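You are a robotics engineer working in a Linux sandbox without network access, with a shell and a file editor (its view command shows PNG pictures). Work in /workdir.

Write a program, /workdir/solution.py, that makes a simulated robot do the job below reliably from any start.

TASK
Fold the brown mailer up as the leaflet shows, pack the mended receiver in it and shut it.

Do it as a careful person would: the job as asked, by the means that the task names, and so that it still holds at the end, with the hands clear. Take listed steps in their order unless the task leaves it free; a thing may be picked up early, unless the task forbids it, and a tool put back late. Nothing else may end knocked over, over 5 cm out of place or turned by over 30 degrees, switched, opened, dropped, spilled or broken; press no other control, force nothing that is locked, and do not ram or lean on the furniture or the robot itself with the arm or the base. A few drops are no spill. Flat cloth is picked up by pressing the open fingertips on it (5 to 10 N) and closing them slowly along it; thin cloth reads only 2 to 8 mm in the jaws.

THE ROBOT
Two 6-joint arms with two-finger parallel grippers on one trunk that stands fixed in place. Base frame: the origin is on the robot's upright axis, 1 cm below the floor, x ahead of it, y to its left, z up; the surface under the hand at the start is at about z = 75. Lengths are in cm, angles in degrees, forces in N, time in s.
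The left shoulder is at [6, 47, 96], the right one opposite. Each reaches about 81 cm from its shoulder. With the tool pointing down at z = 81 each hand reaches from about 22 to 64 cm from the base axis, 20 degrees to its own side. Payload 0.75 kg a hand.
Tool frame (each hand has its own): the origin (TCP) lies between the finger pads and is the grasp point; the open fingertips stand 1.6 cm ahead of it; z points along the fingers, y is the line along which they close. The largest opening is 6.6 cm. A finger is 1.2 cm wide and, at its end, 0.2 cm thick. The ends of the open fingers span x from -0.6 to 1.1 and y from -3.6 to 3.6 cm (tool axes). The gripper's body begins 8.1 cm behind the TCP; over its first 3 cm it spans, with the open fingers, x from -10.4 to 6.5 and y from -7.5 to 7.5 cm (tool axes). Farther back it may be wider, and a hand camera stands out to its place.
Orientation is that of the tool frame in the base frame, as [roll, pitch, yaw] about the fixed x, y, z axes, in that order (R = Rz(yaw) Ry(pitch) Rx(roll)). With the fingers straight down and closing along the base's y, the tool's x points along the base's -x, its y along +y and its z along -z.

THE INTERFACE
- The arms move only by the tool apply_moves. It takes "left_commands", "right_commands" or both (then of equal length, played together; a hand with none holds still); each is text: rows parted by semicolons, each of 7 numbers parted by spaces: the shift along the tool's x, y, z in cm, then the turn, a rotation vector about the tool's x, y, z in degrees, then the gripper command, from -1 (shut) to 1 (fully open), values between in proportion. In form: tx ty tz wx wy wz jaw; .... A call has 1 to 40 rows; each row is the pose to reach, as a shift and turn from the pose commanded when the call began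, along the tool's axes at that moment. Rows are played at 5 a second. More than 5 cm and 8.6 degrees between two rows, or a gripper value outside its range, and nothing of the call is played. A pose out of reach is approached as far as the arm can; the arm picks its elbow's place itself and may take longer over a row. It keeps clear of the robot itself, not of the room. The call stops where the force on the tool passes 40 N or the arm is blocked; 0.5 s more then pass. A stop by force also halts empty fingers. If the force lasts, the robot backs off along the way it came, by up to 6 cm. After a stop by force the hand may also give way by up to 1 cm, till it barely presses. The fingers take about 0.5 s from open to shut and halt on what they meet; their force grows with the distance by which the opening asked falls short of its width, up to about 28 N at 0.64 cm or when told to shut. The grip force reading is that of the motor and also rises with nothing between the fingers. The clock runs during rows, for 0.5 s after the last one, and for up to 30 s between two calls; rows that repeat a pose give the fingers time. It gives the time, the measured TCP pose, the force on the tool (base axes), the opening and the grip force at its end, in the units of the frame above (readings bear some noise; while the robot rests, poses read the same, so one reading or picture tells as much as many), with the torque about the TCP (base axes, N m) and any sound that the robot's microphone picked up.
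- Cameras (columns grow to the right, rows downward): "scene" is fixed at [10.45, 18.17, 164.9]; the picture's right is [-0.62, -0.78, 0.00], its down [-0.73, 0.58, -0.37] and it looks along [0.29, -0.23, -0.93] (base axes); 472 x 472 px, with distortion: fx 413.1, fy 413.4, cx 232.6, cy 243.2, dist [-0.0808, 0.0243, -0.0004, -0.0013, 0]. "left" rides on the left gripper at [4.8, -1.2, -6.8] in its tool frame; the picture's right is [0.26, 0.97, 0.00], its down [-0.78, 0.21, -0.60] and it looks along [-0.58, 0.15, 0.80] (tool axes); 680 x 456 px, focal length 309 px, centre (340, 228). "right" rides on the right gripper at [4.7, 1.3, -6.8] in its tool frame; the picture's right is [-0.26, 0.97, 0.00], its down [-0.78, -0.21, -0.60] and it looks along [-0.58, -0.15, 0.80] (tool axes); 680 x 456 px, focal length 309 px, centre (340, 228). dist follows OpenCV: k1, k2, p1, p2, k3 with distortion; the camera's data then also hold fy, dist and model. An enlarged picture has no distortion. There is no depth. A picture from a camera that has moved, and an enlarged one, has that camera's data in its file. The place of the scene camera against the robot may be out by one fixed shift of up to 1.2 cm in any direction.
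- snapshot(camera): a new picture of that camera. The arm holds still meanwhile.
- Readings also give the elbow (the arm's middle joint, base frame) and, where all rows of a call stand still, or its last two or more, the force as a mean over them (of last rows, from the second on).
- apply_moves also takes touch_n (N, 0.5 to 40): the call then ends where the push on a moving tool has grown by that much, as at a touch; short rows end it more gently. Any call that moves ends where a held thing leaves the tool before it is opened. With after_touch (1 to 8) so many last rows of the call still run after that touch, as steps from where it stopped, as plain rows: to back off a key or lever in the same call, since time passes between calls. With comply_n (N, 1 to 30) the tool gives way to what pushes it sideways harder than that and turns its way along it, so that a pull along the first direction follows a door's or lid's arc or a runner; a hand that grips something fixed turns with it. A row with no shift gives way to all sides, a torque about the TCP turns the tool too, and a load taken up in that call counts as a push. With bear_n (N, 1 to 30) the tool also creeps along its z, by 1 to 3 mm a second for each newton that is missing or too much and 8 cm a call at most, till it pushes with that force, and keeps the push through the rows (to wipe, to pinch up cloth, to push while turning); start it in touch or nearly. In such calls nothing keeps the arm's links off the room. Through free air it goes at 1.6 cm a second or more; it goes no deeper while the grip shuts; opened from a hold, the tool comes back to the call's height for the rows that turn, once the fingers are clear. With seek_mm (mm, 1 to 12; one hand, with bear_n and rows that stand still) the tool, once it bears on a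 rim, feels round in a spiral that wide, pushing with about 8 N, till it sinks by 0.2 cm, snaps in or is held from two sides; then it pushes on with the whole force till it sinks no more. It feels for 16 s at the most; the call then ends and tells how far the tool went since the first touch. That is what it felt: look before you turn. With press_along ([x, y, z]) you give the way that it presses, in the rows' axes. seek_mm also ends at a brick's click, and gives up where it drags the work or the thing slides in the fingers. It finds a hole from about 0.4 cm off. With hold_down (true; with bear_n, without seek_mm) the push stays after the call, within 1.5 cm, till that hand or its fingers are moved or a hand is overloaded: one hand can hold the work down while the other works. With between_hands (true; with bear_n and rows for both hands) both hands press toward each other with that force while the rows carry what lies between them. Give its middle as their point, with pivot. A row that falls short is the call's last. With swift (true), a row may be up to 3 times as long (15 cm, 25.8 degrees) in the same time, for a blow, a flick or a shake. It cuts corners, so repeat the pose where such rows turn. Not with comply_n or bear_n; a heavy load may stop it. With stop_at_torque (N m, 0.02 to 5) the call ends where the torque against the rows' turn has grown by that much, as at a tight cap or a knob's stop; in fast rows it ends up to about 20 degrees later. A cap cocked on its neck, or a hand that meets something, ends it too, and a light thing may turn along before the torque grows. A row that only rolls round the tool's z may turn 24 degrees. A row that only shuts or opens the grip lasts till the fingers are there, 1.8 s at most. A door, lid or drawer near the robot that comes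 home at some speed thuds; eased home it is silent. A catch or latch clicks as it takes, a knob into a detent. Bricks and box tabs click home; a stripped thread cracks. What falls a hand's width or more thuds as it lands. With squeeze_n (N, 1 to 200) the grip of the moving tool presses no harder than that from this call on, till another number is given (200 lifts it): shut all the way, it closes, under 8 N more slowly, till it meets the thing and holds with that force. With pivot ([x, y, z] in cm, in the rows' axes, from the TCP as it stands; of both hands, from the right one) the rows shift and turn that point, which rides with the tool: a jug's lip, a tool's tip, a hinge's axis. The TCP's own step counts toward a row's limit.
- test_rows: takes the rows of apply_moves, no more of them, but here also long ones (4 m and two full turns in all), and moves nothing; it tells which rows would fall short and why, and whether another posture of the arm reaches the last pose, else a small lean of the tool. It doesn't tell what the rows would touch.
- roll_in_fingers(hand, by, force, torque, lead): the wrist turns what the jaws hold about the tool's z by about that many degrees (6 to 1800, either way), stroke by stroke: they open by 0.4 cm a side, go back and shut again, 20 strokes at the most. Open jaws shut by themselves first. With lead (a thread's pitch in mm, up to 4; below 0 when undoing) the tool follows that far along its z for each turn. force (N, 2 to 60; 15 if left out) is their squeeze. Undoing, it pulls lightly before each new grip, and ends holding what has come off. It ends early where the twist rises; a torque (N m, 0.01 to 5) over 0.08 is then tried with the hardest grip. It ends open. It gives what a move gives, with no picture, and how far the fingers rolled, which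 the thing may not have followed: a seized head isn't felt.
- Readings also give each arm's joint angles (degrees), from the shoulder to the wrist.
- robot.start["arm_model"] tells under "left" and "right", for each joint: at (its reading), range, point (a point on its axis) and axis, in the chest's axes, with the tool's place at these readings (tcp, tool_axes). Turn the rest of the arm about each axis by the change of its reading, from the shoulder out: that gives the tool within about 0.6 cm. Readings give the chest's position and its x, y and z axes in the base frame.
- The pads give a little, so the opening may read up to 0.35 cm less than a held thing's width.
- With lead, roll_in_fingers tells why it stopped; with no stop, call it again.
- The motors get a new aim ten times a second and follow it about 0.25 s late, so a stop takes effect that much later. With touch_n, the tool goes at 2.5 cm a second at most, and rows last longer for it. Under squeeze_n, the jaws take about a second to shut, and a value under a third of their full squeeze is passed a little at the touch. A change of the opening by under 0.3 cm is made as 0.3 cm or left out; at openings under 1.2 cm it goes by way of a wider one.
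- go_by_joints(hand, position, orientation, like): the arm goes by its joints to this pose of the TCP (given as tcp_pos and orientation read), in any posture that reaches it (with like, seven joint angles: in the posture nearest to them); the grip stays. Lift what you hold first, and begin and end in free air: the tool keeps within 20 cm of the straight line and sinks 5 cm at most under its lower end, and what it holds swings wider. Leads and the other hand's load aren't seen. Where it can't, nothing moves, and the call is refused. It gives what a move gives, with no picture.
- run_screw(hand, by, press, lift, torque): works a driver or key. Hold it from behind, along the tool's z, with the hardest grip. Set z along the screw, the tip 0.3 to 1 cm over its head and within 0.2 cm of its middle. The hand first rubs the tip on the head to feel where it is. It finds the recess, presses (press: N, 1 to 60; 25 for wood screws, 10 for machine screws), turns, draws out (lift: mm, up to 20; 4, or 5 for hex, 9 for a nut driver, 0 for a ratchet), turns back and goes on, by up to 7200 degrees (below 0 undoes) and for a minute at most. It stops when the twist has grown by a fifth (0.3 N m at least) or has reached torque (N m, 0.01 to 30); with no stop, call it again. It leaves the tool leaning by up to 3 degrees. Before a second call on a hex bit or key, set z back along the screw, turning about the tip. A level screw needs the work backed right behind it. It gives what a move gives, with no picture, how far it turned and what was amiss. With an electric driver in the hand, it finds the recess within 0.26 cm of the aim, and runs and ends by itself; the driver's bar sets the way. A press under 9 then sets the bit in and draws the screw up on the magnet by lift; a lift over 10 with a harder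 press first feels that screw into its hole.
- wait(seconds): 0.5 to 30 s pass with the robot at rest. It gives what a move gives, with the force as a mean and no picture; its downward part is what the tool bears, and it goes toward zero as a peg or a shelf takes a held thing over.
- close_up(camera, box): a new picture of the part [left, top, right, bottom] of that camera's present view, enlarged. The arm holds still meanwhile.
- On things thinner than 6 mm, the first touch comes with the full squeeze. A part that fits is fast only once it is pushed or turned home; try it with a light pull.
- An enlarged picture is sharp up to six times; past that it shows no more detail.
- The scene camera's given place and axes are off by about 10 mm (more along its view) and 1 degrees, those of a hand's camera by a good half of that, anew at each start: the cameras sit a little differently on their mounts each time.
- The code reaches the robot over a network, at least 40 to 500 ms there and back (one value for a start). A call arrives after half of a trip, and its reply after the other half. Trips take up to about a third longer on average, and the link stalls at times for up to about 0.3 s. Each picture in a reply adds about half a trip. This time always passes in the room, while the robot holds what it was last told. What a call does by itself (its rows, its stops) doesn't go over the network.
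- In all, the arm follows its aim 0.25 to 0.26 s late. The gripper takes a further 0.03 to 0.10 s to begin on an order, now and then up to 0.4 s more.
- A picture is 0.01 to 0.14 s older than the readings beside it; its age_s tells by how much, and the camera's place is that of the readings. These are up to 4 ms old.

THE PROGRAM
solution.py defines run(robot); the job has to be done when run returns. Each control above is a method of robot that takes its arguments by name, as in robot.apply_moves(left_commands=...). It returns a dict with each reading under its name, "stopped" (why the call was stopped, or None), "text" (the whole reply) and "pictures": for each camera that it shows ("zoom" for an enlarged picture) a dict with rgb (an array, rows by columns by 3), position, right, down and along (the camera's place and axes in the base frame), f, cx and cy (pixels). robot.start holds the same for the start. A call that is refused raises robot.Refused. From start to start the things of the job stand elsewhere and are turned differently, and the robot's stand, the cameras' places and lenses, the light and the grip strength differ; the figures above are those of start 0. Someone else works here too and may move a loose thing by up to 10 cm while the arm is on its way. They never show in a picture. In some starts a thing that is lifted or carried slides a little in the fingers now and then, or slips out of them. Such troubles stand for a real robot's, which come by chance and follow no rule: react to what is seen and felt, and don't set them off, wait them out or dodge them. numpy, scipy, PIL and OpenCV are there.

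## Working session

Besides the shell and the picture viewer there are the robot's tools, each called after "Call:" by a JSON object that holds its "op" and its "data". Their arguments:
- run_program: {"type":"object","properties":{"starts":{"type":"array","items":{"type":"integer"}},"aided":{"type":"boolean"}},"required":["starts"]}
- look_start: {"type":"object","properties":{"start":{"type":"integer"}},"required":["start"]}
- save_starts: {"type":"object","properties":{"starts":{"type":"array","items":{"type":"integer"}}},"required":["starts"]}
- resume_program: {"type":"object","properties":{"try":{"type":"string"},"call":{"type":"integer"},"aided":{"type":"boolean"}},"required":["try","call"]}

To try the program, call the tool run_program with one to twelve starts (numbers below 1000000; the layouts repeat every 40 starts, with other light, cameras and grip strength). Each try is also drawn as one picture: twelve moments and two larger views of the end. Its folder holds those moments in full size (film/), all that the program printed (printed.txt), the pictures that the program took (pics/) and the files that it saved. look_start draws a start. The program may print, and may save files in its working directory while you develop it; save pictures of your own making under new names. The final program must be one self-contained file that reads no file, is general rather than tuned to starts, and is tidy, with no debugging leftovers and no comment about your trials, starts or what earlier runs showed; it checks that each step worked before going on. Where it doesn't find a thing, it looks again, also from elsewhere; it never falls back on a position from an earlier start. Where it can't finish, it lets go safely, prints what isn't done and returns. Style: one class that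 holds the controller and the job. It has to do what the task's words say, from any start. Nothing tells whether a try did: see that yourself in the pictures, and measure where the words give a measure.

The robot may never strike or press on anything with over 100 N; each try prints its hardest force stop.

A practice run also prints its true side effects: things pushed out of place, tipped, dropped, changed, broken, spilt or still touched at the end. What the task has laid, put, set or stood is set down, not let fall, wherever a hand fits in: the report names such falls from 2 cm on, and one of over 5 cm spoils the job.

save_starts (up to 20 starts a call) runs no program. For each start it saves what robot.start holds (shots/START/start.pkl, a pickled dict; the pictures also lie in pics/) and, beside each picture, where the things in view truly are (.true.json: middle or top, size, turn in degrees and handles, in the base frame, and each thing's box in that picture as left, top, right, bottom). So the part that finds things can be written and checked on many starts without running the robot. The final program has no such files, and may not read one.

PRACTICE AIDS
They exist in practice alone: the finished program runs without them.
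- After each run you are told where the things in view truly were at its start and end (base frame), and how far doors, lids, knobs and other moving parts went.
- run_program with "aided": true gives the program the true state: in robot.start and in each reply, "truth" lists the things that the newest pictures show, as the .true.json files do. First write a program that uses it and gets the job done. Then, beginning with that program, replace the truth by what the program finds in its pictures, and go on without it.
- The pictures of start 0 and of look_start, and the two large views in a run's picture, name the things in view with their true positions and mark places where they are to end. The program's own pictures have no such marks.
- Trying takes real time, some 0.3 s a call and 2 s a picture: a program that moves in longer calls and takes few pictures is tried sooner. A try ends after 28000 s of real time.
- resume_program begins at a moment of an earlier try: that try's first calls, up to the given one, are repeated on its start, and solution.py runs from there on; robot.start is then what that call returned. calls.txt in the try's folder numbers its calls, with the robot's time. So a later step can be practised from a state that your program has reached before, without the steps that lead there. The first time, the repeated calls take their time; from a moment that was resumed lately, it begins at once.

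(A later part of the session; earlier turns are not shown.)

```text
truly, at the start (base frame, cm): brown mailer middle [30.8, 9.4, 74.9], turned -84.0 degrees; mended receiver middle [51.8, -12.4, 75.9], turned 33.0 degrees; brown mailer inside top [31.2, 9.4, 75.0], turned -84.0 degrees; brown mailer left back ear middle [37.3, 20.4, 74.9], turned to 0.0 degrees (shut 90.0, open 0.0); brown mailer left wall top middle [29.3, 23.3, 74.9], turned to -0.0 degrees (shut 90.0, open 0.0); brown mailer left outer wall middle [29.6, 20.3, 74.9], turned to -0.0 degrees (shut 90.0, open 0.0); brown mailer left inner wall middle [29.0, 26.2, 74.9], turned to -0.0 degrees (shut 90.0, open 0.0); brown mailer right inner wall middle [32.6, -7.4, 74.9], turned to -0.0 degrees (shut 90.0, open 0.0); brown mailer left lid wing middle [45.2, 20.1, 74.9], turned to 0.0 degrees (shut 90.0, open 0.0); brown mailer right wall top middle [32.2, -4.5, 74.9], turned to -0.0 degrees (shut 90.0, open 0.0); brown mailer right front ear middle [24.2, -1.6, 74.9], turned to -0.0 degrees (shut 90.0, open 0.0); brown mailer right outer wall middle [31.9, -1.6, 74.9], turned to -0.0 degrees (shut 90.0, open 0.0); brown mailer left front ear middle [22.1, 18.7, 74.9], turned to -0.0 degrees (shut 90.0, open 0.0); brown mailer back wall middle [38.5, 10.2, 74.9], turned to -0.0 degrees (shut 90.0, open 0.0); brown mailer lid middle [46.1, 11.0, 74.9], turned to -0.0 degrees (shut 90.0, open 0.0); brown mailer right back ear middle [39.5, 0.0, 74.9], turned to 0.0 degrees (shut 90.0, open 0.0)
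truly, at the end (base frame, cm): brown mailer left wall top middle [37.7, 11.9, 80.2], turned to 85.2 degrees (shut 90.0, open 0.0); brown mailer right wall top middle [37.4, -4.2, 80.2], turned to 94.2 degrees (shut 90.0, open 0.0); brown mailer right outer wall middle [37.4, -4.5, 77.6], turned to 89.5 degrees (shut 90.0, open 0.0); brown mailer left outer wall middle [37.7, 12.2, 77.6], turned to 89.5 degrees (shut 90.0, open 0.0); brown mailer right lid wing middle [37.5, -3.4, 78.0], turned to 90.1 degrees (shut 90.0, open 0.0); brown mailer left lid wing middle [37.8, 11.1, 78.0], turned to 88.8 degrees (shut 90.0, open 0.0); brown mailer left inner wall middle [37.7, 11.5, 77.7], turned to 94.0 degrees (shut 90.0, open 0.0); brown mailer right inner wall middle [37.4, -3.8, 77.6], turned to 85.0 degrees (shut 90.0, open 0.0); brown mailer lid middle [37.6, 3.8, 79.9], turned to 91.5 degrees (shut 90.0, open 0.0); brown mailer front wall middle [32.4, 3.9, 77.5], turned to 89.3 degrees (shut 90.0, open 0.0); brown mailer tuck flap middle [32.7, 3.9, 77.4], turned to 88.0 degrees (shut 90.0, open 0.0); brown mailer back wall middle [42.7, 3.7, 77.5], turned to 91.2 degrees (shut 90.0, open 0.0); racing wheel middle [40.4, -40.9, 78.3], turned 3.0 degrees; racing wheel middle [32.0, -41.4, 78.3], turned 3.0 degrees; car battery middle [52.9, -39.4, 75.8], turned -87.0 degrees; wheel board middle [36.3, -44.5, 75.3], turned -87.0 degrees
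truly, parts that move: brown mailer left back ear turns from 90 (shut) to 0 (open) degrees: 0 at the start, -27.8 to 151 on the way, 89.4 at the end; brown mailer left wall top turns from 90 (shut) to 0 (open) degrees: -0 at the start, -0 to 98.4 on the way, 85.2 at the end; brown mailer left outer wall turns from 90 (shut) to 0 (open) degrees: -0 at the start, -0 to 90.4 on the way, 89.5 at the end; brown mailer left inner wall turns from 90 (shut) to 0 (open) degrees: -0 at the start, -4 to 108.9 on the way, 94 at the end; brown mailer right inner wall turns from 90 (shut) to 0 (open) degrees: -0 at the start, -0 to 109.9 on the way, 85 at the end; brown mailer left lid wing turns from 90 (shut) to 0 (open) degrees: 0 at the start, -16.7 to 144.7 on the way, 88.8 at the end; brown mailer right wall top turns from 90 (shut) to 0 (open) degrees: -0 at the start, -0.6 to 98.2 on the way, 94.2 at the end; brown mailer right front ear turns from 90 (shut) to 0 (open) degrees: -0 at the start, -30.6 to 150.7 on the way, 89.4 at the end
packing the receiver: the receiver is no longer where it was
The receiver is packed and the mailer is shut.

start 64: the program ran to its end; ended at 1026 s after 362 calls; force stops 0; side effects: none; picture: runs/114_start64/film.png
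truly, at the start (base frame, cm): brown mailer middle [28.6, 14.4, 74.0], turned -60.0 degrees; mended receiver middle [45.1, -18.4, 75.0], turned 67.0 degrees; brown mailer inside top [28.9, 14.6, 74.1], turned -60.0 degrees; car chassis middle [47.4, -60.5, 80.9], turned -85.0 degrees; car motor middle [45.0, -77.8, 75.1], turned -85.0 degrees; finned controller middle [37.6, -77.5, 75.0], turned -85.0 degrees; front bumper middle [51.8, -79.1, 74.7], turned -85.0 degrees; thumb nut middle [45.6, -84.6, 74.5], turned -85.0 degrees; small receiver middle [38.2, -83.7, 74.8], turned -85.0 degrees; rear wing middle [60.5, -79.8, 74.8], turned -85.0 degrees; steering servo middle [38.6, -89.5, 75.5], turned -85.0 degrees; thumb nut middle [46.1, -89.7, 74.5], turned -85.0 degrees; aerial block middle [53.5, -89.2, 74.9], turned -85.0 degrees; brown mailer left lid wing middle [37.5, 30.0, 74.0], turned to 0.0 degrees (shut 90.0, open 0.0); brown mailer lid middle [42.0, 22.0, 74.0], turned to -0.0 degrees (shut 90.0, open 0.0); brown mailer tuck flap middle [48.3, 25.6, 74.0], turned to -0.0 degrees (shut 90.0, open 0.0)
truly, at the end (base frame, cm): brown mailer left wall top middle [36.5, 11.6, 79.3], turned to 92.4 degrees (shut 90.0, open 0.0); brown mailer right wall top middle [37.2, -4.4, 79.3], turned to 94.6 degrees (shut 90.0, open 0.0); brown mailer left outer wall middle [36.5, 12.0, 76.7], turned to 89.5 degrees (shut 90.0, open 0.0); brown mailer right outer wall middle [37.2, -4.7, 76.7], turned to 89.5 degrees (shut 90.0, open 0.0); brown mailer left lid wing middle [36.6, 10.9, 77.2], turned to 88.8 degrees (shut 90.0, open 0.0); brown mailer right lid wing middle [37.2, -3.6, 77.2], turned to 89.3 degrees (shut 90.0, open 0.0); brown mailer left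 inner wall middle [36.5, 11.3, 76.7], turned to 86.9 degrees (shut 90.0, open 0.0); brown mailer right inner wall middle [37.2, -4.0, 76.7], turned to 84.6 degrees (shut 90.0, open 0.0); brown mailer lid middle [36.9, 3.6, 79.1], turned to 91.5 degrees (shut 90.0, open 0.0); brown mailer front wall middle [31.6, 3.4, 76.6], turned to 89.3 degrees (shut 90.0, open 0.0); brown mailer tuck flap middle [31.9, 3.4, 76.5], turned to 88.0 degrees (shut 90.0, open 0.0); brown mailer back wall middle [41.9, 3.8, 76.7], turned to 91.2 degrees (shut 90.0, open 0.0); racing wheel middle [41.7, -34.9, 77.4], turned 5.0 degrees; racing wheel middle [33.3, -35.7, 77.4], turned 5.0 degrees; wheel board middle [37.7, -38.7, 74.4], turned -85.0 degrees; car battery middle [54.1, -32.9, 74.9], turned -85.0 degrees
truly, parts that move: brown mailer left lid wing turns from 90 (shut) to 0 (open) degrees: 0 at the start, -15.1 to 142.2 on the way, 88.8 at the end; brown mailer lid turns from 90 (shut) to 0 (open) degrees: -0 at the start, -3.9 to 91.5 on the way, 91.5 at the end; brown mailer tuck flap turns from 90 (shut) to 0 (open) degrees: -0 at the start, -0.7 to 129.3 on the way, 88 at the end; brown mailer left back ear turns from 90 (shut) to 0 (open) degrees: 0 at the start, -29.6 to 149.5 on the way, 89.4 at the end; brown mailer left wall top turns from 90 (shut) to 0 (open) degrees: -0 at the start, -0 to 98.3 on the way, 92.4 at the end; brown mailer left outer wall turns from 90 (shut) to 0 (open) degrees: -0 at the start, -0 to 90.2 on the way, 89.5 at the end; brown mailer left inner wall turns from 90 (shut) to 0 (open) degrees: -0 at the start, -0 to 109.1 on the way, 86.9 at the end; brown mailer back wall turns from 90 (shut) to 0 (open) degrees: -0 at the start, -0 to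 148.7 on the way, 91.2 at the end
The receiver is packed and the mailer is shut.

start 65: the program ran to its end; ended at 988 s after 362 calls; force stops 0; side effects: none; picture: runs/114_start65/film.png
truly, at the start (base frame, cm): brown mailer middle [29.3, 10.8, 73.9], turned -73.0 degrees; mended receiver middle [37.9, -12.6, 75.0], turned 56.0 degrees; brown mailer inside top [29.7, 10.9, 74.1], turned -73.0 degrees; brown mailer left lid wing middle [41.5, 24.0, 73.9], turned to 0.0 degrees (shut 90.0, open 0.0); brown mailer left back ear middle [33.7, 22.8, 73.9], turned to 0.0 degrees (shut 90.0, open 0.0); brown mailer left wall top middle [25.3, 24.2, 73.9], turned to -0.0 degrees (shut 90.0, open 0.0); brown mailer left inner wall middle [24.4, 27.0, 73.9], turned to -0.0 degrees (shut 90.0, open 0.0); brown mailer left outer wall middle [26.1, 21.3, 73.9], turned to -0.0 degrees (shut 90.0, open 0.0); brown mailer lid middle [44.1, 15.2, 73.9], turned to -0.0 degrees (shut 90.0, open 0.0); brown mailer back wall middle [36.8, 13.1, 73.9], turned to -0.0 degrees (shut 90.0, open 0.0); brown mailer right inner wall middle [34.1, -5.4, 73.9], turned to -0.0 degrees (shut 90.0, open 0.0); brown mailer tuck flap middle [51.0, 17.3, 73.9], turned to -0.0 degrees (shut 90.0, open 0.0); brown mailer right wall top middle [33.3, -2.6, 73.9], turned to -0.0 degrees (shut 90.0, open 0.0); brown mailer right outer wall middle [32.4, 0.3, 73.9], turned to -0.0 degrees (shut 90.0, open 0.0); brown mailer right front ear middle [24.9, -1.2, 73.9], turned to -0.0 degrees (shut 90.0, open 0.0); brown mailer left front ear middle [19.0, 18.4, 73.9], turned to -0.0 degrees (shut 90.0, open 0.0)
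truly, at the end (base frame, cm): brown mailer right wall top middle [37.6, -4.0, 79.2], turned to 94.8 degrees (shut 90.0, open 0.0); brown mailer left wall top middle [36.8, 12.0, 79.3], turned to 80.5 degrees (shut 90.0, open 0.0); brown mailer right outer wall middle [37.6, -4.3, 76.6], turned to 89.5 degrees (shut 90.0, open 0.0); brown mailer left outer wall middle [36.8, 12.4, 76.6], turned to 89.5 degrees (shut 90.0, open 0.0); brown mailer right lid wing middle [37.6, -3.2, 77.1], turned to 88.8 degrees (shut 90.0, open 0.0); brown mailer right inner wall middle [37.5, -3.6, 76.6], turned to 84.4 degrees (shut 90.0, open 0.0); brown mailer left lid wing middle [36.9, 11.3, 77.1], turned to 88.8 degrees (shut 90.0, open 0.0); brown mailer left inner wall middle [36.8, 11.7, 76.8], turned to 98.6 degrees (shut 90.0, open 0.0); brown mailer lid middle [37.2, 4.0, 79.0], turned to 91.5 degrees (shut 90.0, open 0.0); racing wheel middle [38.5, -32.1, 77.4], turned -1.0 degrees; racing wheel middle [30.1, -32.0, 77.4], turned -1.0 degrees; brown mailer front wall middle [32.0, 3.8, 76.6], turned to 89.3 degrees (shut 90.0, open 0.0); brown mailer tuck flap middle [32.3, 3.8, 76.5], turned to 88.0 degrees (shut 90.0, open 0.0); brown mailer back wall middle [42.3, 4.3, 76.6], turned to 91.2 degrees (shut 90.0, open 0.0); wheel board middle [34.2, -35.5, 74.4], turned -91.0 degrees; car battery middle [51.1, -31.5, 74.9], turned -91.0 degrees
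truly, parts that move: brown mailer left lid wing turns from 90 (shut) to 0 (open) degrees: 0 at the start, -19.1 to 145.8 on the way, 88.8 at the end; brown mailer left back ear turns from 90 (shut) to 0 (open) degrees: 0 at the start, -30.3 to 145.9 on the way, 89.5 at the end; brown mailer left wall top turns from 90 (shut) to 0 (open) degrees: -0 at the start, -0 to 98.4 on the way, 80.5 at the end; brown mailer left inner wall turns from 90 (shut) to 0 (open) degrees: -0 at the start, -0 to 103 on the way, 98.6 at the end; brown mailer left outer wall turns from 90 (shut) to 0 (open) degrees: -0 at the start, -0 to 89.7 on the way, 89.5 at the end; brown mailer lid turns from 90 (shut) to 0 (open) degrees: -0 at the start, -4.3 to 91.5 on the way, 91.5 at the end; brown mailer back wall turns from 90 (shut) to 0 (open) degrees: -0 at the start, -0 to 148.8 on the way, 91.2 at the end; brown mailer right inner wall turns from 90 (shut) to 0 (open) degrees: -0 at the start, -0 to 108.4 on the way, 84.4 at the end
The receiver is packed and the mailer is shut.

start 66: the program ran to its end; ended at 1080 s after 352 calls; force stops 0; side effects: none; picture: runs/114_start66/film.png
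truly, at the start (base frame, cm): brown mailer middle [32.3, -4.9, 73.2], turned -94.0 degrees; mended receiver middle [53.8, -21.6, 74.2], turned -122.0 degrees; brown mailer inside top [32.7, -4.9, 73.3], turned -94.0 degrees; racing wheel middle [41.4, -47.5, 76.6], turned -5.0 degrees; brown mailer left wall top middle [33.3, 9.1, 73.2], turned to -0.0 degrees (shut 90.0, open 0.0); brown mailer left inner wall middle [33.5, 11.9, 73.2], turned to -0.0 degrees (shut 90.0, open 0.0); brown mailer left outer wall middle [33.1, 6.1, 73.2], turned to -0.0 degrees (shut 90.0, open 0.0); racing wheel middle [33.1, -46.8, 76.6], turned -5.0 degrees; brown mailer left back ear middle [40.7, 4.8, 73.2], turned to 0.0 degrees (shut 90.0, open 0.0); brown mailer left front ear middle [25.4, 5.8, 73.2], turned to -0.0 degrees (shut 90.0, open 0.0); racing wheel middle [40.9, -54.3, 76.6], turned 175.0 degrees; car battery middle [54.0, -47.7, 74.1], turned -95.0 degrees; brown mailer left lid wing middle [48.4, 3.1, 73.2], turned to 0.0 degrees (shut 90.0, open 0.0); wheel board middle [36.9, -50.5, 73.6], turned -95.0 degrees; racing wheel middle [32.5, -53.6, 76.6], turned 175.0 degrees; brown mailer back wall middle [40.1, -5.4, 73.2], turned to -0.0 degrees (shut 90.0, open 0.0)
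truly, at the end (base frame, cm): brown mailer left wall top middle [37.6, 11.8, 78.5], turned to 89.4 degrees (shut 90.0, open 0.0); brown mailer right wall top middle [37.7, -4.2, 78.5], turned to 88.6 degrees (shut 90.0, open 0.0); brown mailer left outer wall middle [37.6, 12.2, 75.8], turned to 89.5 degrees (shut 90.0, open 0.0); brown mailer right outer wall middle [37.7, -4.5, 75.8], turned to 89.5 degrees (shut 90.0, open 0.0); brown mailer left lid wing middle [37.7, 11.0, 76.3], turned to 88.8 degrees (shut 90.0, open 0.0); brown mailer left inner wall middle [37.6, 11.5, 75.9], turned to 89.8 degrees (shut 90.0, open 0.0); brown mailer right lid wing middle [37.7, -3.4, 76.3], turned to 88.8 degrees (shut 90.0, open 0.0); brown mailer right inner wall middle [37.7, -3.8, 75.9], turned to 90.6 degrees (shut 90.0, open 0.0); brown mailer lid middle [37.7, 3.8, 78.2], turned to 91.5 degrees (shut 90.0, open 0.0); brown mailer front wall middle [32.5, 3.8, 75.8], turned to 89.3 degrees (shut 90.0, open 0.0); brown mailer tuck flap middle [32.8, 3.8, 75.7], turned to 88.0 degrees (shut 90.0, open 0.0); brown mailer back wall middle [42.7, 3.8, 75.8], turned to 91.2 degrees (shut 90.0, open 0.0); racing wheel middle [41.4, -47.5, 76.6], turned -5.0 degrees; wheel board middle [36.9, -50.5, 73.6], turned -95.0 degrees; car battery middle [54.0, -47.7, 74.1], turned -95.0 degrees; leaflet middle [76.5, -6.0, 86.3], turned -95.0 degrees
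truly, parts that move: brown mailer left wall top turns from 90 (shut) to 0 (open) degrees: -0 at the start, -0 to 98.3 on the way, 89.4 at the end; brown mailer left inner wall turns from 90 (shut) to 0 (open) degrees: -0 at the start, -0 to 110.2 on the way, 89.8 at the end; brown mailer left outer wall turns from 90 (shut) to 0 (open) degrees: -0 at the start, -0 to 90.4 on the way, 89.5 at the end; brown mailer left back ear turns from 90 (shut) to 0 (open) degrees: 0 at the start, -27.5 to 149.1 on the way, 89.4 at the end; brown mailer left front ear turns from 90 (shut) to 0 (open) degrees: -0 at the start, -42.6 to 146.1 on the way, 89.4 at the end; brown mailer left lid wing turns from 90 (shut) to 0 (open) degrees: 0 at the start, -17.5 to 147.8 on the way, 88.8 at the end; brown mailer back wall turns from 90 (shut) to 0 (open) degrees: -0 at the start, -0 to 141.5 on the way, 91.2 at the end; brown mailer right inner wall turns from 90 (shut) to 0 (open) degrees: -0 at the start, -0 to 109.8 on the way, 90.6 at the end
The receiver is packed and the mailer is shut.

start 67: the program ran to its end; ended at 980 s after 341 calls; force stops 0; side effects: none; picture: runs/114_start67/film.png
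truly, at the start (base frame, cm): brown mailer middle [31.2, 7.4, 74.9], turned -76.0 degrees; mended receiver middle [43.7, -12.5, 75.9], turned 113.0 degrees; brown mailer inside top [31.6, 7.5, 75.0], turned -76.0 degrees; brown mailer left outer wall middle [28.5, 18.0, 74.9], turned to -0.0 degrees (shut 90.0, open 0.0); brown mailer left back ear middle [36.1, 19.1, 74.9], turned to 0.0 degrees (shut 90.0, open 0.0); brown mailer left wall top middle [27.8, 20.9, 74.9], turned to -0.0 degrees (shut 90.0, open 0.0); brown mailer back wall middle [38.8, 9.3, 74.9], turned to -0.0 degrees (shut 90.0, open 0.0); brown mailer left inner wall middle [27.1, 23.7, 74.9], turned to -0.0 degrees (shut 90.0, open 0.0); brown mailer left front ear middle [21.3, 15.4, 74.9], turned to -0.0 degrees (shut 90.0, open 0.0); brown mailer front wall middle [23.6, 5.5, 74.9], turned to 0.0 degrees (shut 90.0, open 0.0); brown mailer left lid wing middle [44.0, 20.0, 74.9], turned to 0.0 degrees (shut 90.0, open 0.0); brown mailer lid middle [46.2, 11.1, 74.9], turned to -0.0 degrees (shut 90.0, open 0.0); brown mailer right back ear middle [41.1, -0.7, 74.9], turned to 0.0 degrees (shut 90.0, open 0.0); brown mailer right front ear middle [26.2, -4.4, 74.9], turned to -0.0 degrees (shut 90.0, open 0.0); brown mailer right outer wall middle [33.9, -3.3, 74.9], turned to -0.0 degrees (shut 90.0, open 0.0); brown mailer right inner wall middle [35.3, -9.0, 74.9], turned to -0.0 degrees (shut 90.0, open 0.0)
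truly, at the end (base frame, cm): brown mailer right wall top middle [37.2, -2.3, 80.2], turned to 85.5 degrees (shut 90.0, open 0.0); brown mailer left wall top middle [37.1, 13.7, 80.2], turned to 88.2 degrees (shut 90.0, open 0.0); brown mailer right outer wall middle [37.2, -2.6, 77.5], turned to 89.5 degrees (shut 90.0, open 0.0); brown mailer left outer wall middle [37.1, 14.1, 77.5], turned to 89.5 degrees (shut 90.0, open 0.0); brown mailer right lid wing middle [37.3, -1.5, 78.0], turned to 88.8 degrees (shut 90.0, open 0.0); brown mailer left lid wing middle [37.2, 13.0, 78.0], turned to 88.8 degrees (shut 90.0, open 0.0); brown mailer right inner wall middle [37.2, -1.9, 77.7], turned to 93.7 degrees (shut 90.0, open 0.0); brown mailer left inner wall middle [37.1, 13.4, 77.6], turned to 91.0 degrees (shut 90.0, open 0.0); racing wheel middle [33.9, -29.3, 78.3], turned -1.0 degrees; brown mailer lid middle [37.2, 5.7, 79.9], turned to 91.5 degrees (shut 90.0, open 0.0); racing wheel middle [42.3, -29.5, 78.3], turned -1.0 degrees; brown mailer front wall middle [32.0, 5.7, 77.5], turned to 89.3 degrees (shut 90.0, open 0.0); brown mailer tuck flap middle [32.3, 5.7, 77.4], turned to 88.0 degrees (shut 90.0, open 0.0); brown mailer back wall middle [42.2, 5.8, 77.5], turned to 91.2 degrees (shut 90.0, open 0.0); wheel board middle [38.0, -32.8, 75.3], turned -91.0 degrees; racing wheel middle [33.8, -36.1, 78.3], turned 179.0 degrees
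truly, parts that move: brown mailer left outer wall turns from 90 (shut) to 0 (open) degrees: -0 at the start, -0 to 90.4 on the way, 89.5 at the end; brown mailer left back ear turns from 90 (shut) to 0 (open) degrees: 0 at the start, -32.3 to 150.2 on the way, 89.4 at the end; brown mailer left wall top turns from 90 (shut) to 0 (open) degrees: -0 at the start, -0 to 98.2 on the way, 88.2 at the end; brown mailer back wall turns from 90 (shut) to 0 (open) degrees: -0 at the start, -0 to 141.9 on the way, 91.2 at the end; brown mailer left inner wall turns from 90 (shut) to 0 (open) degrees: -0 at the start, -0 to 109.6 on the way, 91 at the end; brown mailer left front ear turns from 90 (shut) to 0 (open) degrees: -0 at the start, -47.5 to 145.2 on the way, 89.4 at the end; brown mailer front wall turns from 90 (shut) to 0 (open) degrees: 0 at the start, 0 to 151.5 on the way, 89.3 at the end; brown mailer left lid wing turns from 90 (shut) to 0 (open) degrees: 0 at the start, -17.3 to 145.4 on the way, 88.8 at the end
The receiver is packed and the mailer is shut.

start 68: the program ran to its end; ended at 978 s after 341 calls; force stops 0; side effects: none; picture: runs/114_start68/film.png
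truly, at the start (base frame, cm): brown mailer middle [38.3, 4.7, 74.6], turned -106.0 degrees; brown mailer inside top [38.7, 4.6, 74.7], turned -106.0 degrees; brown mailer left front ear middle [33.8, 16.7, 74.6], turned to -0.0 degrees (shut 90.0, open 0.0); brown mailer front wall middle [30.8, 6.9, 74.6], turned to 0.0 degrees (shut 90.0, open 0.0); car chassis middle [43.1, -74.5, 81.5], turned -92.0 degrees; brown mailer left outer wall middle [41.4, 15.3, 74.6], turned to -0.0 degrees (shut 90.0, open 0.0); brown mailer left wall top middle [42.2, 18.2, 74.6], turned to -0.0 degrees (shut 90.0, open 0.0); brown mailer left inner wall middle [43.1, 20.9, 74.6], turned to -0.0 degrees (shut 90.0, open 0.0); brown mailer left back ear middle [48.5, 12.4, 74.6], turned to 0.0 degrees (shut 90.0, open 0.0); brown mailer right front ear middle [28.0, -2.9, 74.6], turned to -0.0 degrees (shut 90.0, open 0.0); brown mailer back wall middle [45.8, 2.5, 74.6], turned to -0.0 degrees (shut 90.0, open 0.0); racing wheel middle [32.0, -55.0, 78.0], turned 178.0 degrees; brown mailer right outer wall middle [35.2, -5.8, 74.6], turned to -0.0 degrees (shut 90.0, open 0.0); finned controller middle [31.3, -90.1, 75.6], turned -92.0 degrees; racing wheel middle [40.4, -55.2, 78.0], turned 178.0 degrees; brown mailer right wall top middle [34.3, -8.7, 74.6], turned to -0.0 degrees (shut 90.0, open 0.0)
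truly, at the end (base frame, cm): brown mailer left wall top middle [37.4, 12.0, 79.9], turned to 89.2 degrees (shut 90.0, open 0.0); brown mailer right wall top middle [37.5, -4.1, 79.9], turned to 92.5 degrees (shut 90.0, open 0.0); brown mailer left outer wall middle [37.4, 12.3, 77.3], turned to 89.5 degrees (shut 90.0, open 0.0); brown mailer right outer wall middle [37.6, -4.4, 77.3], turned to 89.5 degrees (shut 90.0, open 0.0); brown mailer left lid wing middle [37.5, 11.2, 77.7], turned to 88.8 degrees (shut 90.0, open 0.0); brown mailer right lid wing middle [37.6, -3.3, 77.7], turned to 88.8 degrees (shut 90.0, open 0.0); brown mailer left inner wall middle [37.4, 11.6, 77.3], turned to 90.1 degrees (shut 90.0, open 0.0); brown mailer right inner wall middle [37.5, -3.7, 77.3], turned to 86.7 degrees (shut 90.0, open 0.0); brown mailer lid middle [37.5, 3.9, 79.6], turned to 91.5 degrees (shut 90.0, open 0.0); brown mailer front wall middle [32.3, 3.9, 77.2], turned to 89.3 degrees (shut 90.0, open 0.0); brown mailer tuck flap middle [32.6, 3.9, 77.1], turned to 88.0 degrees (shut 90.0, open 0.0); brown mailer back wall middle [42.6, 4.0, 77.2], turned to 91.2 degrees (shut 90.0, open 0.0); racing wheel middle [32.2, -48.2, 78.0], turned -2.0 degrees; racing wheel middle [40.6, -48.4, 78.0], turned -2.0 degrees; leaflet middle [72.8, -3.9, 87.7], turned -93.0 degrees; car battery middle [53.2, -48.0, 75.5], turned -92.0 degrees
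truly, parts that move: brown mailer left front ear turns from 90 (shut) to 0 (open) degrees: -0 at the start, -39.9 to 146.3 on the way, 89.4 at the end; brown mailer front wall turns from 90 (shut) to 0 (open) degrees: 0 at the start, 0 to 149.6 on the way, 89.3 at the end; brown mailer left outer wall turns from 90 (shut) to 0 (open) degrees: -0 at the start, -0 to 90.5 on the way, 89.5 at the end; brown mailer left wall top turns from 90 (shut) to 0 (open) degrees: -0 at the start, -0 to 98.4 on the way, 89.2 at the end; brown mailer left inner wall turns from 90 (shut) to 0 (open) degrees: -0 at the start, -0 to 109 on the way, 90.1 at the end; brown mailer left back ear turns from 90 (shut) to 0 (open) degrees: 0 at the start, -29.5 to 150.9 on the way, 89.4 at the end; brown mailer right front ear turns from 90 (shut) to 0 (open) degrees: -0 at the start, -39.9 to 149.8 on the way, 89.4 at the end; brown mailer back wall turns from 90 (shut) to 0 (open) degrees: -0 at the start, -0 to 148.6 on the way, 91.2 at the end
The receiver is packed and the mailer is shut.

start 69: the program ran to its end; ended at 1008 s after 348 calls; force stops 0; side effects: none; picture: runs/114_start69/film.png
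truly, at the start (base frame, cm): brown mailer middle [32.8, 12.0, 74.7], turned -85.0 degrees; mended receiver middle [42.9, -7.6, 75.8], turned -123.0 degrees; brown mailer inside top [33.2, 12.1, 74.9], turned -85.0 degrees; brown mailer left outer wall middle [31.7, 23.0, 74.7], turned to -0.0 degrees (shut 90.0, open 0.0); brown mailer left back ear middle [39.4, 22.9, 74.7], turned to 0.0 degrees (shut 90.0, open 0.0); brown mailer left wall top middle [31.5, 26.0, 74.7], turned to -0.0 degrees (shut 90.0, open 0.0); brown mailer left inner wall middle [31.2, 28.8, 74.7], turned to -0.0 degrees (shut 90.0, open 0.0); brown mailer right inner wall middle [34.3, -4.8, 74.7], turned to -0.0 degrees (shut 90.0, open 0.0); brown mailer left front ear middle [24.2, 21.5, 74.7], turned to -0.0 degrees (shut 90.0, open 0.0); brown mailer back wall middle [40.5, 12.7, 74.7], turned to -0.0 degrees (shut 90.0, open 0.0); brown mailer right wall top middle [34.0, -1.9, 74.7], turned to -0.0 degrees (shut 90.0, open 0.0); brown mailer left lid wing middle [47.4, 22.5, 74.7], turned to 0.0 degrees (shut 90.0, open 0.0); brown mailer right outer wall middle [33.8, 1.1, 74.7], turned to -0.0 degrees (shut 90.0, open 0.0); brown mailer front wall middle [25.0, 11.3, 74.7], turned to 0.0 degrees (shut 90.0, open 0.0); brown mailer lid middle [48.1, 13.4, 74.7], turned to -0.0 degrees (shut 90.0, open 0.0); brown mailer right front ear middle [26.1, 1.1, 74.7], turned to -0.0 degrees (shut 90.0, open 0.0)
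truly, at the end (base frame, cm): brown mailer right wall top middle [37.6, -4.3, 80.0], turned to 92.9 degrees (shut 90.0, open 0.0); brown mailer left wall top middle [37.2, 11.7, 80.1], turned to 82.8 degrees (shut 90.0, open 0.0); brown mailer right outer wall middle [37.6, -4.6, 77.4], turned to 89.5 degrees (shut 90.0, open 0.0); brown mailer left outer wall middle [37.2, 12.1, 77.4], turned to 89.5 degrees (shut 90.0, open 0.0); brown mailer right lid wing middle [37.7, -3.5, 77.9], turned to 88.8 degrees (shut 90.0, open 0.0); brown mailer left lid wing middle [37.3, 11.0, 77.9], turned to 88.8 degrees (shut 90.0, open 0.0); brown mailer right inner wall middle [37.6, -3.9, 77.4], turned to 86.3 degrees (shut 90.0, open 0.0); brown mailer left inner wall middle [37.2, 11.4, 77.6], turned to 96.4 degrees (shut 90.0, open 0.0); racing wheel middle [33.7, -31.3, 78.2], turned 1.0 degrees; racing wheel middle [42.1, -31.1, 78.2], turned 1.0 degrees; brown mailer lid middle [37.5, 3.7, 79.8], turned to 91.4 degrees (shut 90.0, open 0.0); brown mailer front wall middle [32.2, 3.6, 77.4], turned to 89.3 degrees (shut 90.0, open 0.0); brown mailer tuck flap middle [32.5, 3.6, 77.3], turned to 88.0 degrees (shut 90.0, open 0.0); brown mailer back wall middle [42.5, 3.9, 77.4], turned to 91.2 degrees (shut 90.0, open 0.0); wheel board middle [37.8, -34.6, 75.2], turned -89.0 degrees; racing wheel middle [33.8, -38.1, 78.2], turned -179.0 degrees
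truly, parts that move: brown mailer left outer wall turns from 90 (shut) to 0 (open) degrees: -0 at the start, -0 to 90.3 on the way, 89.5 at the end; brown mailer left back ear turns from 90 (shut) to 0 (open) degrees: 0 at the start, -27.8 to 147.7 on the way, 89.4 at the end; brown mailer left wall top turns from 90 (shut) to 0 (open) degrees: -0 at the start, -0 to 96.8 on the way, 82.8 at the end; brown mailer left inner wall turns from 90 (shut) to 0 (open) degrees: -0 at the start, -0 to 109.6 on the way, 96.4 at the end; brown mailer right inner wall turns from 90 (shut) to 0 (open) degrees: -0 at the start, -0 to 105 on the way, 86.3 at the end; brown mailer left front ear turns from 90 (shut) to 0 (open) degrees: -0 at the start, -34.3 to 148.3 on the way, 89.4 at the end; brown mailer back wall turns from 90 (shut) to 0 (open) degrees: -0 at the start, -0 to 148.2 on the way, 91.2 at the end; brown mailer right wall top turns from 90 (shut) to 0 (open) degrees: -0 at the start, -0.4 to 98.2 on the way, 92.9 at the end
The receiver is packed and the mailer is shut.
```

```bash
cd /workdir && ./sm 114
```

```text
55 9:latch9c 10:latch9c | ['LID=92 tk=88']
57 9:latch9c 10:latch9c 14:fold_wingx2.0 15:lower_lidx1.6 15:T375 15:T388 15:T401 15:T414 15:T427 15:T440 | ['LID=8 tk=60']
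58 1:T31 9:latch9c 10:latch11c | ['LID=92 tk=88']
59 9:latch7c 10:latch9c | ['LID=92 tk=88']
62 3:crack_front_wallx2.0 9:latch9c 10:latch9c 14:fold_wingx2.0 | ['LID=92 tk=88']
63 9:latch9c 10:latch11c 11:T291 | ['LID=92 tk=88']
64 9:latch7c 10:latch9c | ['LID=92 tk=88']
65 9:latch9c 10:latch9c | ['LID=92 tk=88']
66 9:latch7c 10:latch9c 14:fold_wingx2.0 | ['LID=92 tk=88']
67 9:latch9c 10:latch7c | ['LID=92 tk=88']
68 9:latch9c 10:latch9c | ['LID=92 tk=88']
69 9:latch7c 10:latch7c | ['LID=91 tk=88']
```

```bash
cd /workdir; ls; wc -l src/*; V=2 ./lg 114/57 13 15 | cut -c1-220 | head -120
```

```text
build
dev
dryall
lg
pics
runs
shots
show
sm
solution.py
src
start0
tmp
  457 src/1_head.py
  448 src/2_vision.py
  689 src/3_job.py
 1594 total
#### runs/114_start57
== 13 folding the left wing n306 clock845 real777
 look 306 at[37.3 3.9 73.4 -90] err[.5 -.3 -.1 -1] lw=-4/-5 LID=5/? 1s
 look 306 at[37.3 3.9 73.4 -90] err[.5 -.3 -.1 -1] FW=90/? 1s
  307 hold_front r[.1 .1 -.1]g3.3
  308 hold_front r[.1 .1 -.1]g3.3
  309 hold_front r[0 -.1 -.1]g0.2
  310 fold_wing l[0 0 -0]g0.0
  311 fold_wing l[-.1 .3 .1]g0.0 LID=0 lw=146
  313 fold_wing l[.1 -.2 .2]g0.0 LID=5
  314 travel l[.1 0 .1]g6.6
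  315 release r[.1 0 -0]g3.6 lw=86
  316 withdraw r[0 -.1 -0]g3.6
  317 travel r[0 .1 -0]g6.6
 look 319 at[37.1 3.8 73.4 -90.2] err[.6 -.2 -.1 -1.2] lw=86/86 LID=4/? 1s
== 14 folding the right wing n319 clock898 real832
 look 319 at[37.1 3.7 73.4 -90.2] err[.6 -.3 -.1 -1.2] LID=4/? rw=1/1 2s
 look 319 at[37.1 3.7 73.4 -90.2] err[.6 -.3 -.1 -1.2] FW=90/? 1s
  320 hold_front l[0 0 -0]g3.3
  321 hold_front l[.1 .2 0]g3.3 lw=90
  322 hold_front l[.1 .2 0]g0.2
  323 carry l[.2 .1 .1]g0.2
  324 carry l[0 -.3 -0]g0.2
  325 fold_wing r[.2 .1 -.1]g0.0
  326 fold_wing r[1.5 1.8 .1]g0.0 LID=19 rw=41
  328 fold_wing r[0 0 .1]g0.0 LID=9 rw=21
  329 travel r[-.1 .1 -.1]g6.6
  330 release l[0 -.1 -.1]g3.6 lw=86
  331 withdraw l[0 -.2 0]g3.6
  332 travel l[.1 .1 0]g6.6
 look 334 at[37.7 4.1 73.4 -91] err[.5 -.3 -.1 -1] LID=9/? rw=26/21 1s
 look 334 at[37.7 4.1 73.4 -91] err[.5 -.3 -.1 -1] FW=90/? 1s
  335 hold_front l[.1 .1 -0]g3.3
  336 hold_front l[.1 .1 0]g3.3 lw=90
  337 hold_front l[.2 .1 -0]g0.2
  338 fold_wing r[.1 0 -0]g0.0
  339 fold_wing r[.8 1.1 .2]g0.0 LID=2 rw=125
  341 fold_wing r[0 -.2 .2]g0.0 lw=95 rw=72
  342 travel r[0 .1 0]g6.6
  343 release l[0 -.1 0]g3.6 LID=5 lw=86
  344 withdraw l[.1 -.2 -.1]g3.6
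  345 travel l[0 0 -0]g6.6
 look 347 at[37.7 4 73.4 -91.4] err[.6 -.3 -.1 -.4] LID=5/? rw=76/72 2s
== 15 shutting the lid n347 clock1006 real962
 look 347 at[37.7 4 73.4 -91.4] err[.6 -.3 -.1 -.4] LID=5/? tk=52/54 2s
  348 hold_down r[.1 0 -.2]g0.0
  349 hold_down r[0 -.1 -.1]g0.0
  350 lower_lid l[.1 -.1 -.1]g6.0
  351 lower_lid l[0 .1 -.2]g3.7 LID=25 tk=89 rw=69
  352 lower_lid l[.1 1.1 1.4]g5.2 LID=11 tk=93
  353 lower_lid l[.2 0 .1]g5.5 LID=7 tk=53
  354 withdraw l[.2 0 -0]g5.5 tk=56
  355 travel l[0 .1 -0]g6.6
  356 release r[.1 -.1 .1]g3.6
  357 withdraw r[.1 -.1 0]g3.6
  358 travel r[0 0 -.1]g6.6
 look 360 at[32.2 5.2 73.4 -93.8] err[.6 -.3 -.1 .2] LID=10/8 tk=52/56 2s
  361 hold_down r[.1 0 -0]g0.0
  362 hold_down r[1.2 -.3 -1.8]g0.0
  363 lower_lid l[0 0 -.1]g6.0
  364 lower_lid l[-.2 .1 -.2]g3.9 LID=21 tk=95
  365 lower_lid l[.1 1.3 1.5]g5.3 LID=9
  366 lower_lid l[.2 0 0]g5.5 tk=52
  367 withdraw l[0 -.1 -.1]g5.5
  368 travel l[.1 .1 -.1]g6.6 tk=60
  369 release r[.1 -.1 0]g3.6
  370 withdraw r[0 -.1 -0]g3.6
  371 travel r[0 .1 -0]g6.6
 look 373 at[26.9 6.8 73.4 -98.6] err[.7 -.2 -.1 .4] LID=10/8 tk=54/60 1s
  374 hold_down r[.1 0 -.1]g0.0
 !! 375 ["right hand out of reach, approached as far as the arm can: row 7 (row 7: the arm would meet the robot's body; "]
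 TROUBLE 375 RuntimeError: a pose was out of reach ['shut_lid', 'lower_lid', 'hold_down']
  376 let_go l[.1 .1 -.1]g6.6 r[-.4 0 .6]g0.0
  379 let_go l[0 0 .1]g6.6
  380 withdraw l[.3 0 .3]g6.6
  381 travel l[0 -.1 -.2]g6.6
  382 let_go r[.1 0 -.1]g0.0
  383 withdraw r[0 -.1 0]g0.0
  384 travel r[-.1 0 -0]g6.6
 look 386 at[26.9 6.8 73.4 -97.6] err[.7 -.2 -.1 1.4] LID=10/8 tk=55/60 2s
  387 hold_down r[.1 0 0]g0.0
 !! 388 ["right hand out of reach, approached as far as the arm can: row 7 (row 7: the arm would meet the robot's body; "]
 TROUBLE 388 RuntimeError: a pose was out of reach ['shut_lid', 'lower_lid', 'hold_down']
  389 let_go l[0 -.1 -.2]g6.6 r[-.3 -.2 .5]g0.0
  392 let_go l[.1 0 .1]g6.6
  393 withdraw l[.1 0 .1]g6.6
  394 travel l[-.1 0 -.1]g6.6
  395 let_go r[.1 0 -0]g0.0
  396 withdraw r[0 -.1 .1]g0.0
  397 travel r[-.2 0 .1]g6.6
 look 399 at[26.9 6.8 73.4 -98.2] err[.7 -.3 -.1 .8] LID=10/8 tk=55/60 2s
  400 hold_down r[-.1 0 -.1]g0.0
 !! 401 ["right hand out of reach, approached as far as the arm can: row 7 (row 7: the arm would meet the robot's body; "]
 TROUBLE 401 RuntimeError: a pose was out of reach ['shut_lid', 'lower_lid', 'hold_down']
  402 let_go l[-.1 0 -.1]g6.6 r[-.3 -.2 .6]g0.0
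  405 let_go l[0 0 .1]g6.6
  406 withdraw l[0 0 .1]g6.6
  407 travel l[0 -.1 -.1]g6.6
  408 let_go r[0 -.1 .1]g0.0
  409 withdraw r[0 -.2 .1]g0.0
  410 travel r[.1 .1 0]g6.6
 look 412 at[26.9 6.8 73.4 -98.2] err[.7 -.3 -.1 .8] LID=9/8 tk=56/60 2s
  413 hold_down r[.1 -.1 -0]g0.0
 !! 414 ["right hand out of reach, approached as far as the arm can: row 7 (row 7: the arm would meet the robot's body; "]
 TROUBLE 414 RuntimeError: a pose was out of reach ['shut_lid', 'lower_lid', 'hold_down']
  415 let_go l[0 -.1 -.1]g6.6 r[-.3 -.2 .4]g0.0
  418 let_go l[.1 0 .1]g6.6
  419 withdraw l[.1 0 .1]g6.6
  420 travel l[0 0 -.1]g6.6
  421 let_go r[.1 0 -.1]g0.0
  422 withdraw r[0 -.1 .1]g0.0
  423 travel r[-.1 0 .1]g6.6
 look 425 at[26.8 6.9 73.4 -98.6] err[.6 -.2 -.1 .4] LID=9/8 tk=56/60 1s
  426 hold_down r[0 0 -.1]g0.0
 !! 427 ["right hand out of reach, approached as far as the arm can: row 7 (row 7: the arm would meet the robot's body; "]
 TROUBLE 427 RuntimeError: a pose was out of reach ['shut_lid', 'lower_lid', 'hold_down']
  428 let_go l[0 0 -.1]g6.6 r[-.3 0 .5]g0.0
  431 let_go l[0 .1 .1]g6.6
  432 withdraw l[0 .1 .1]g6.6
  433 travel l[-.1 -.1 -.2]g6.6
```

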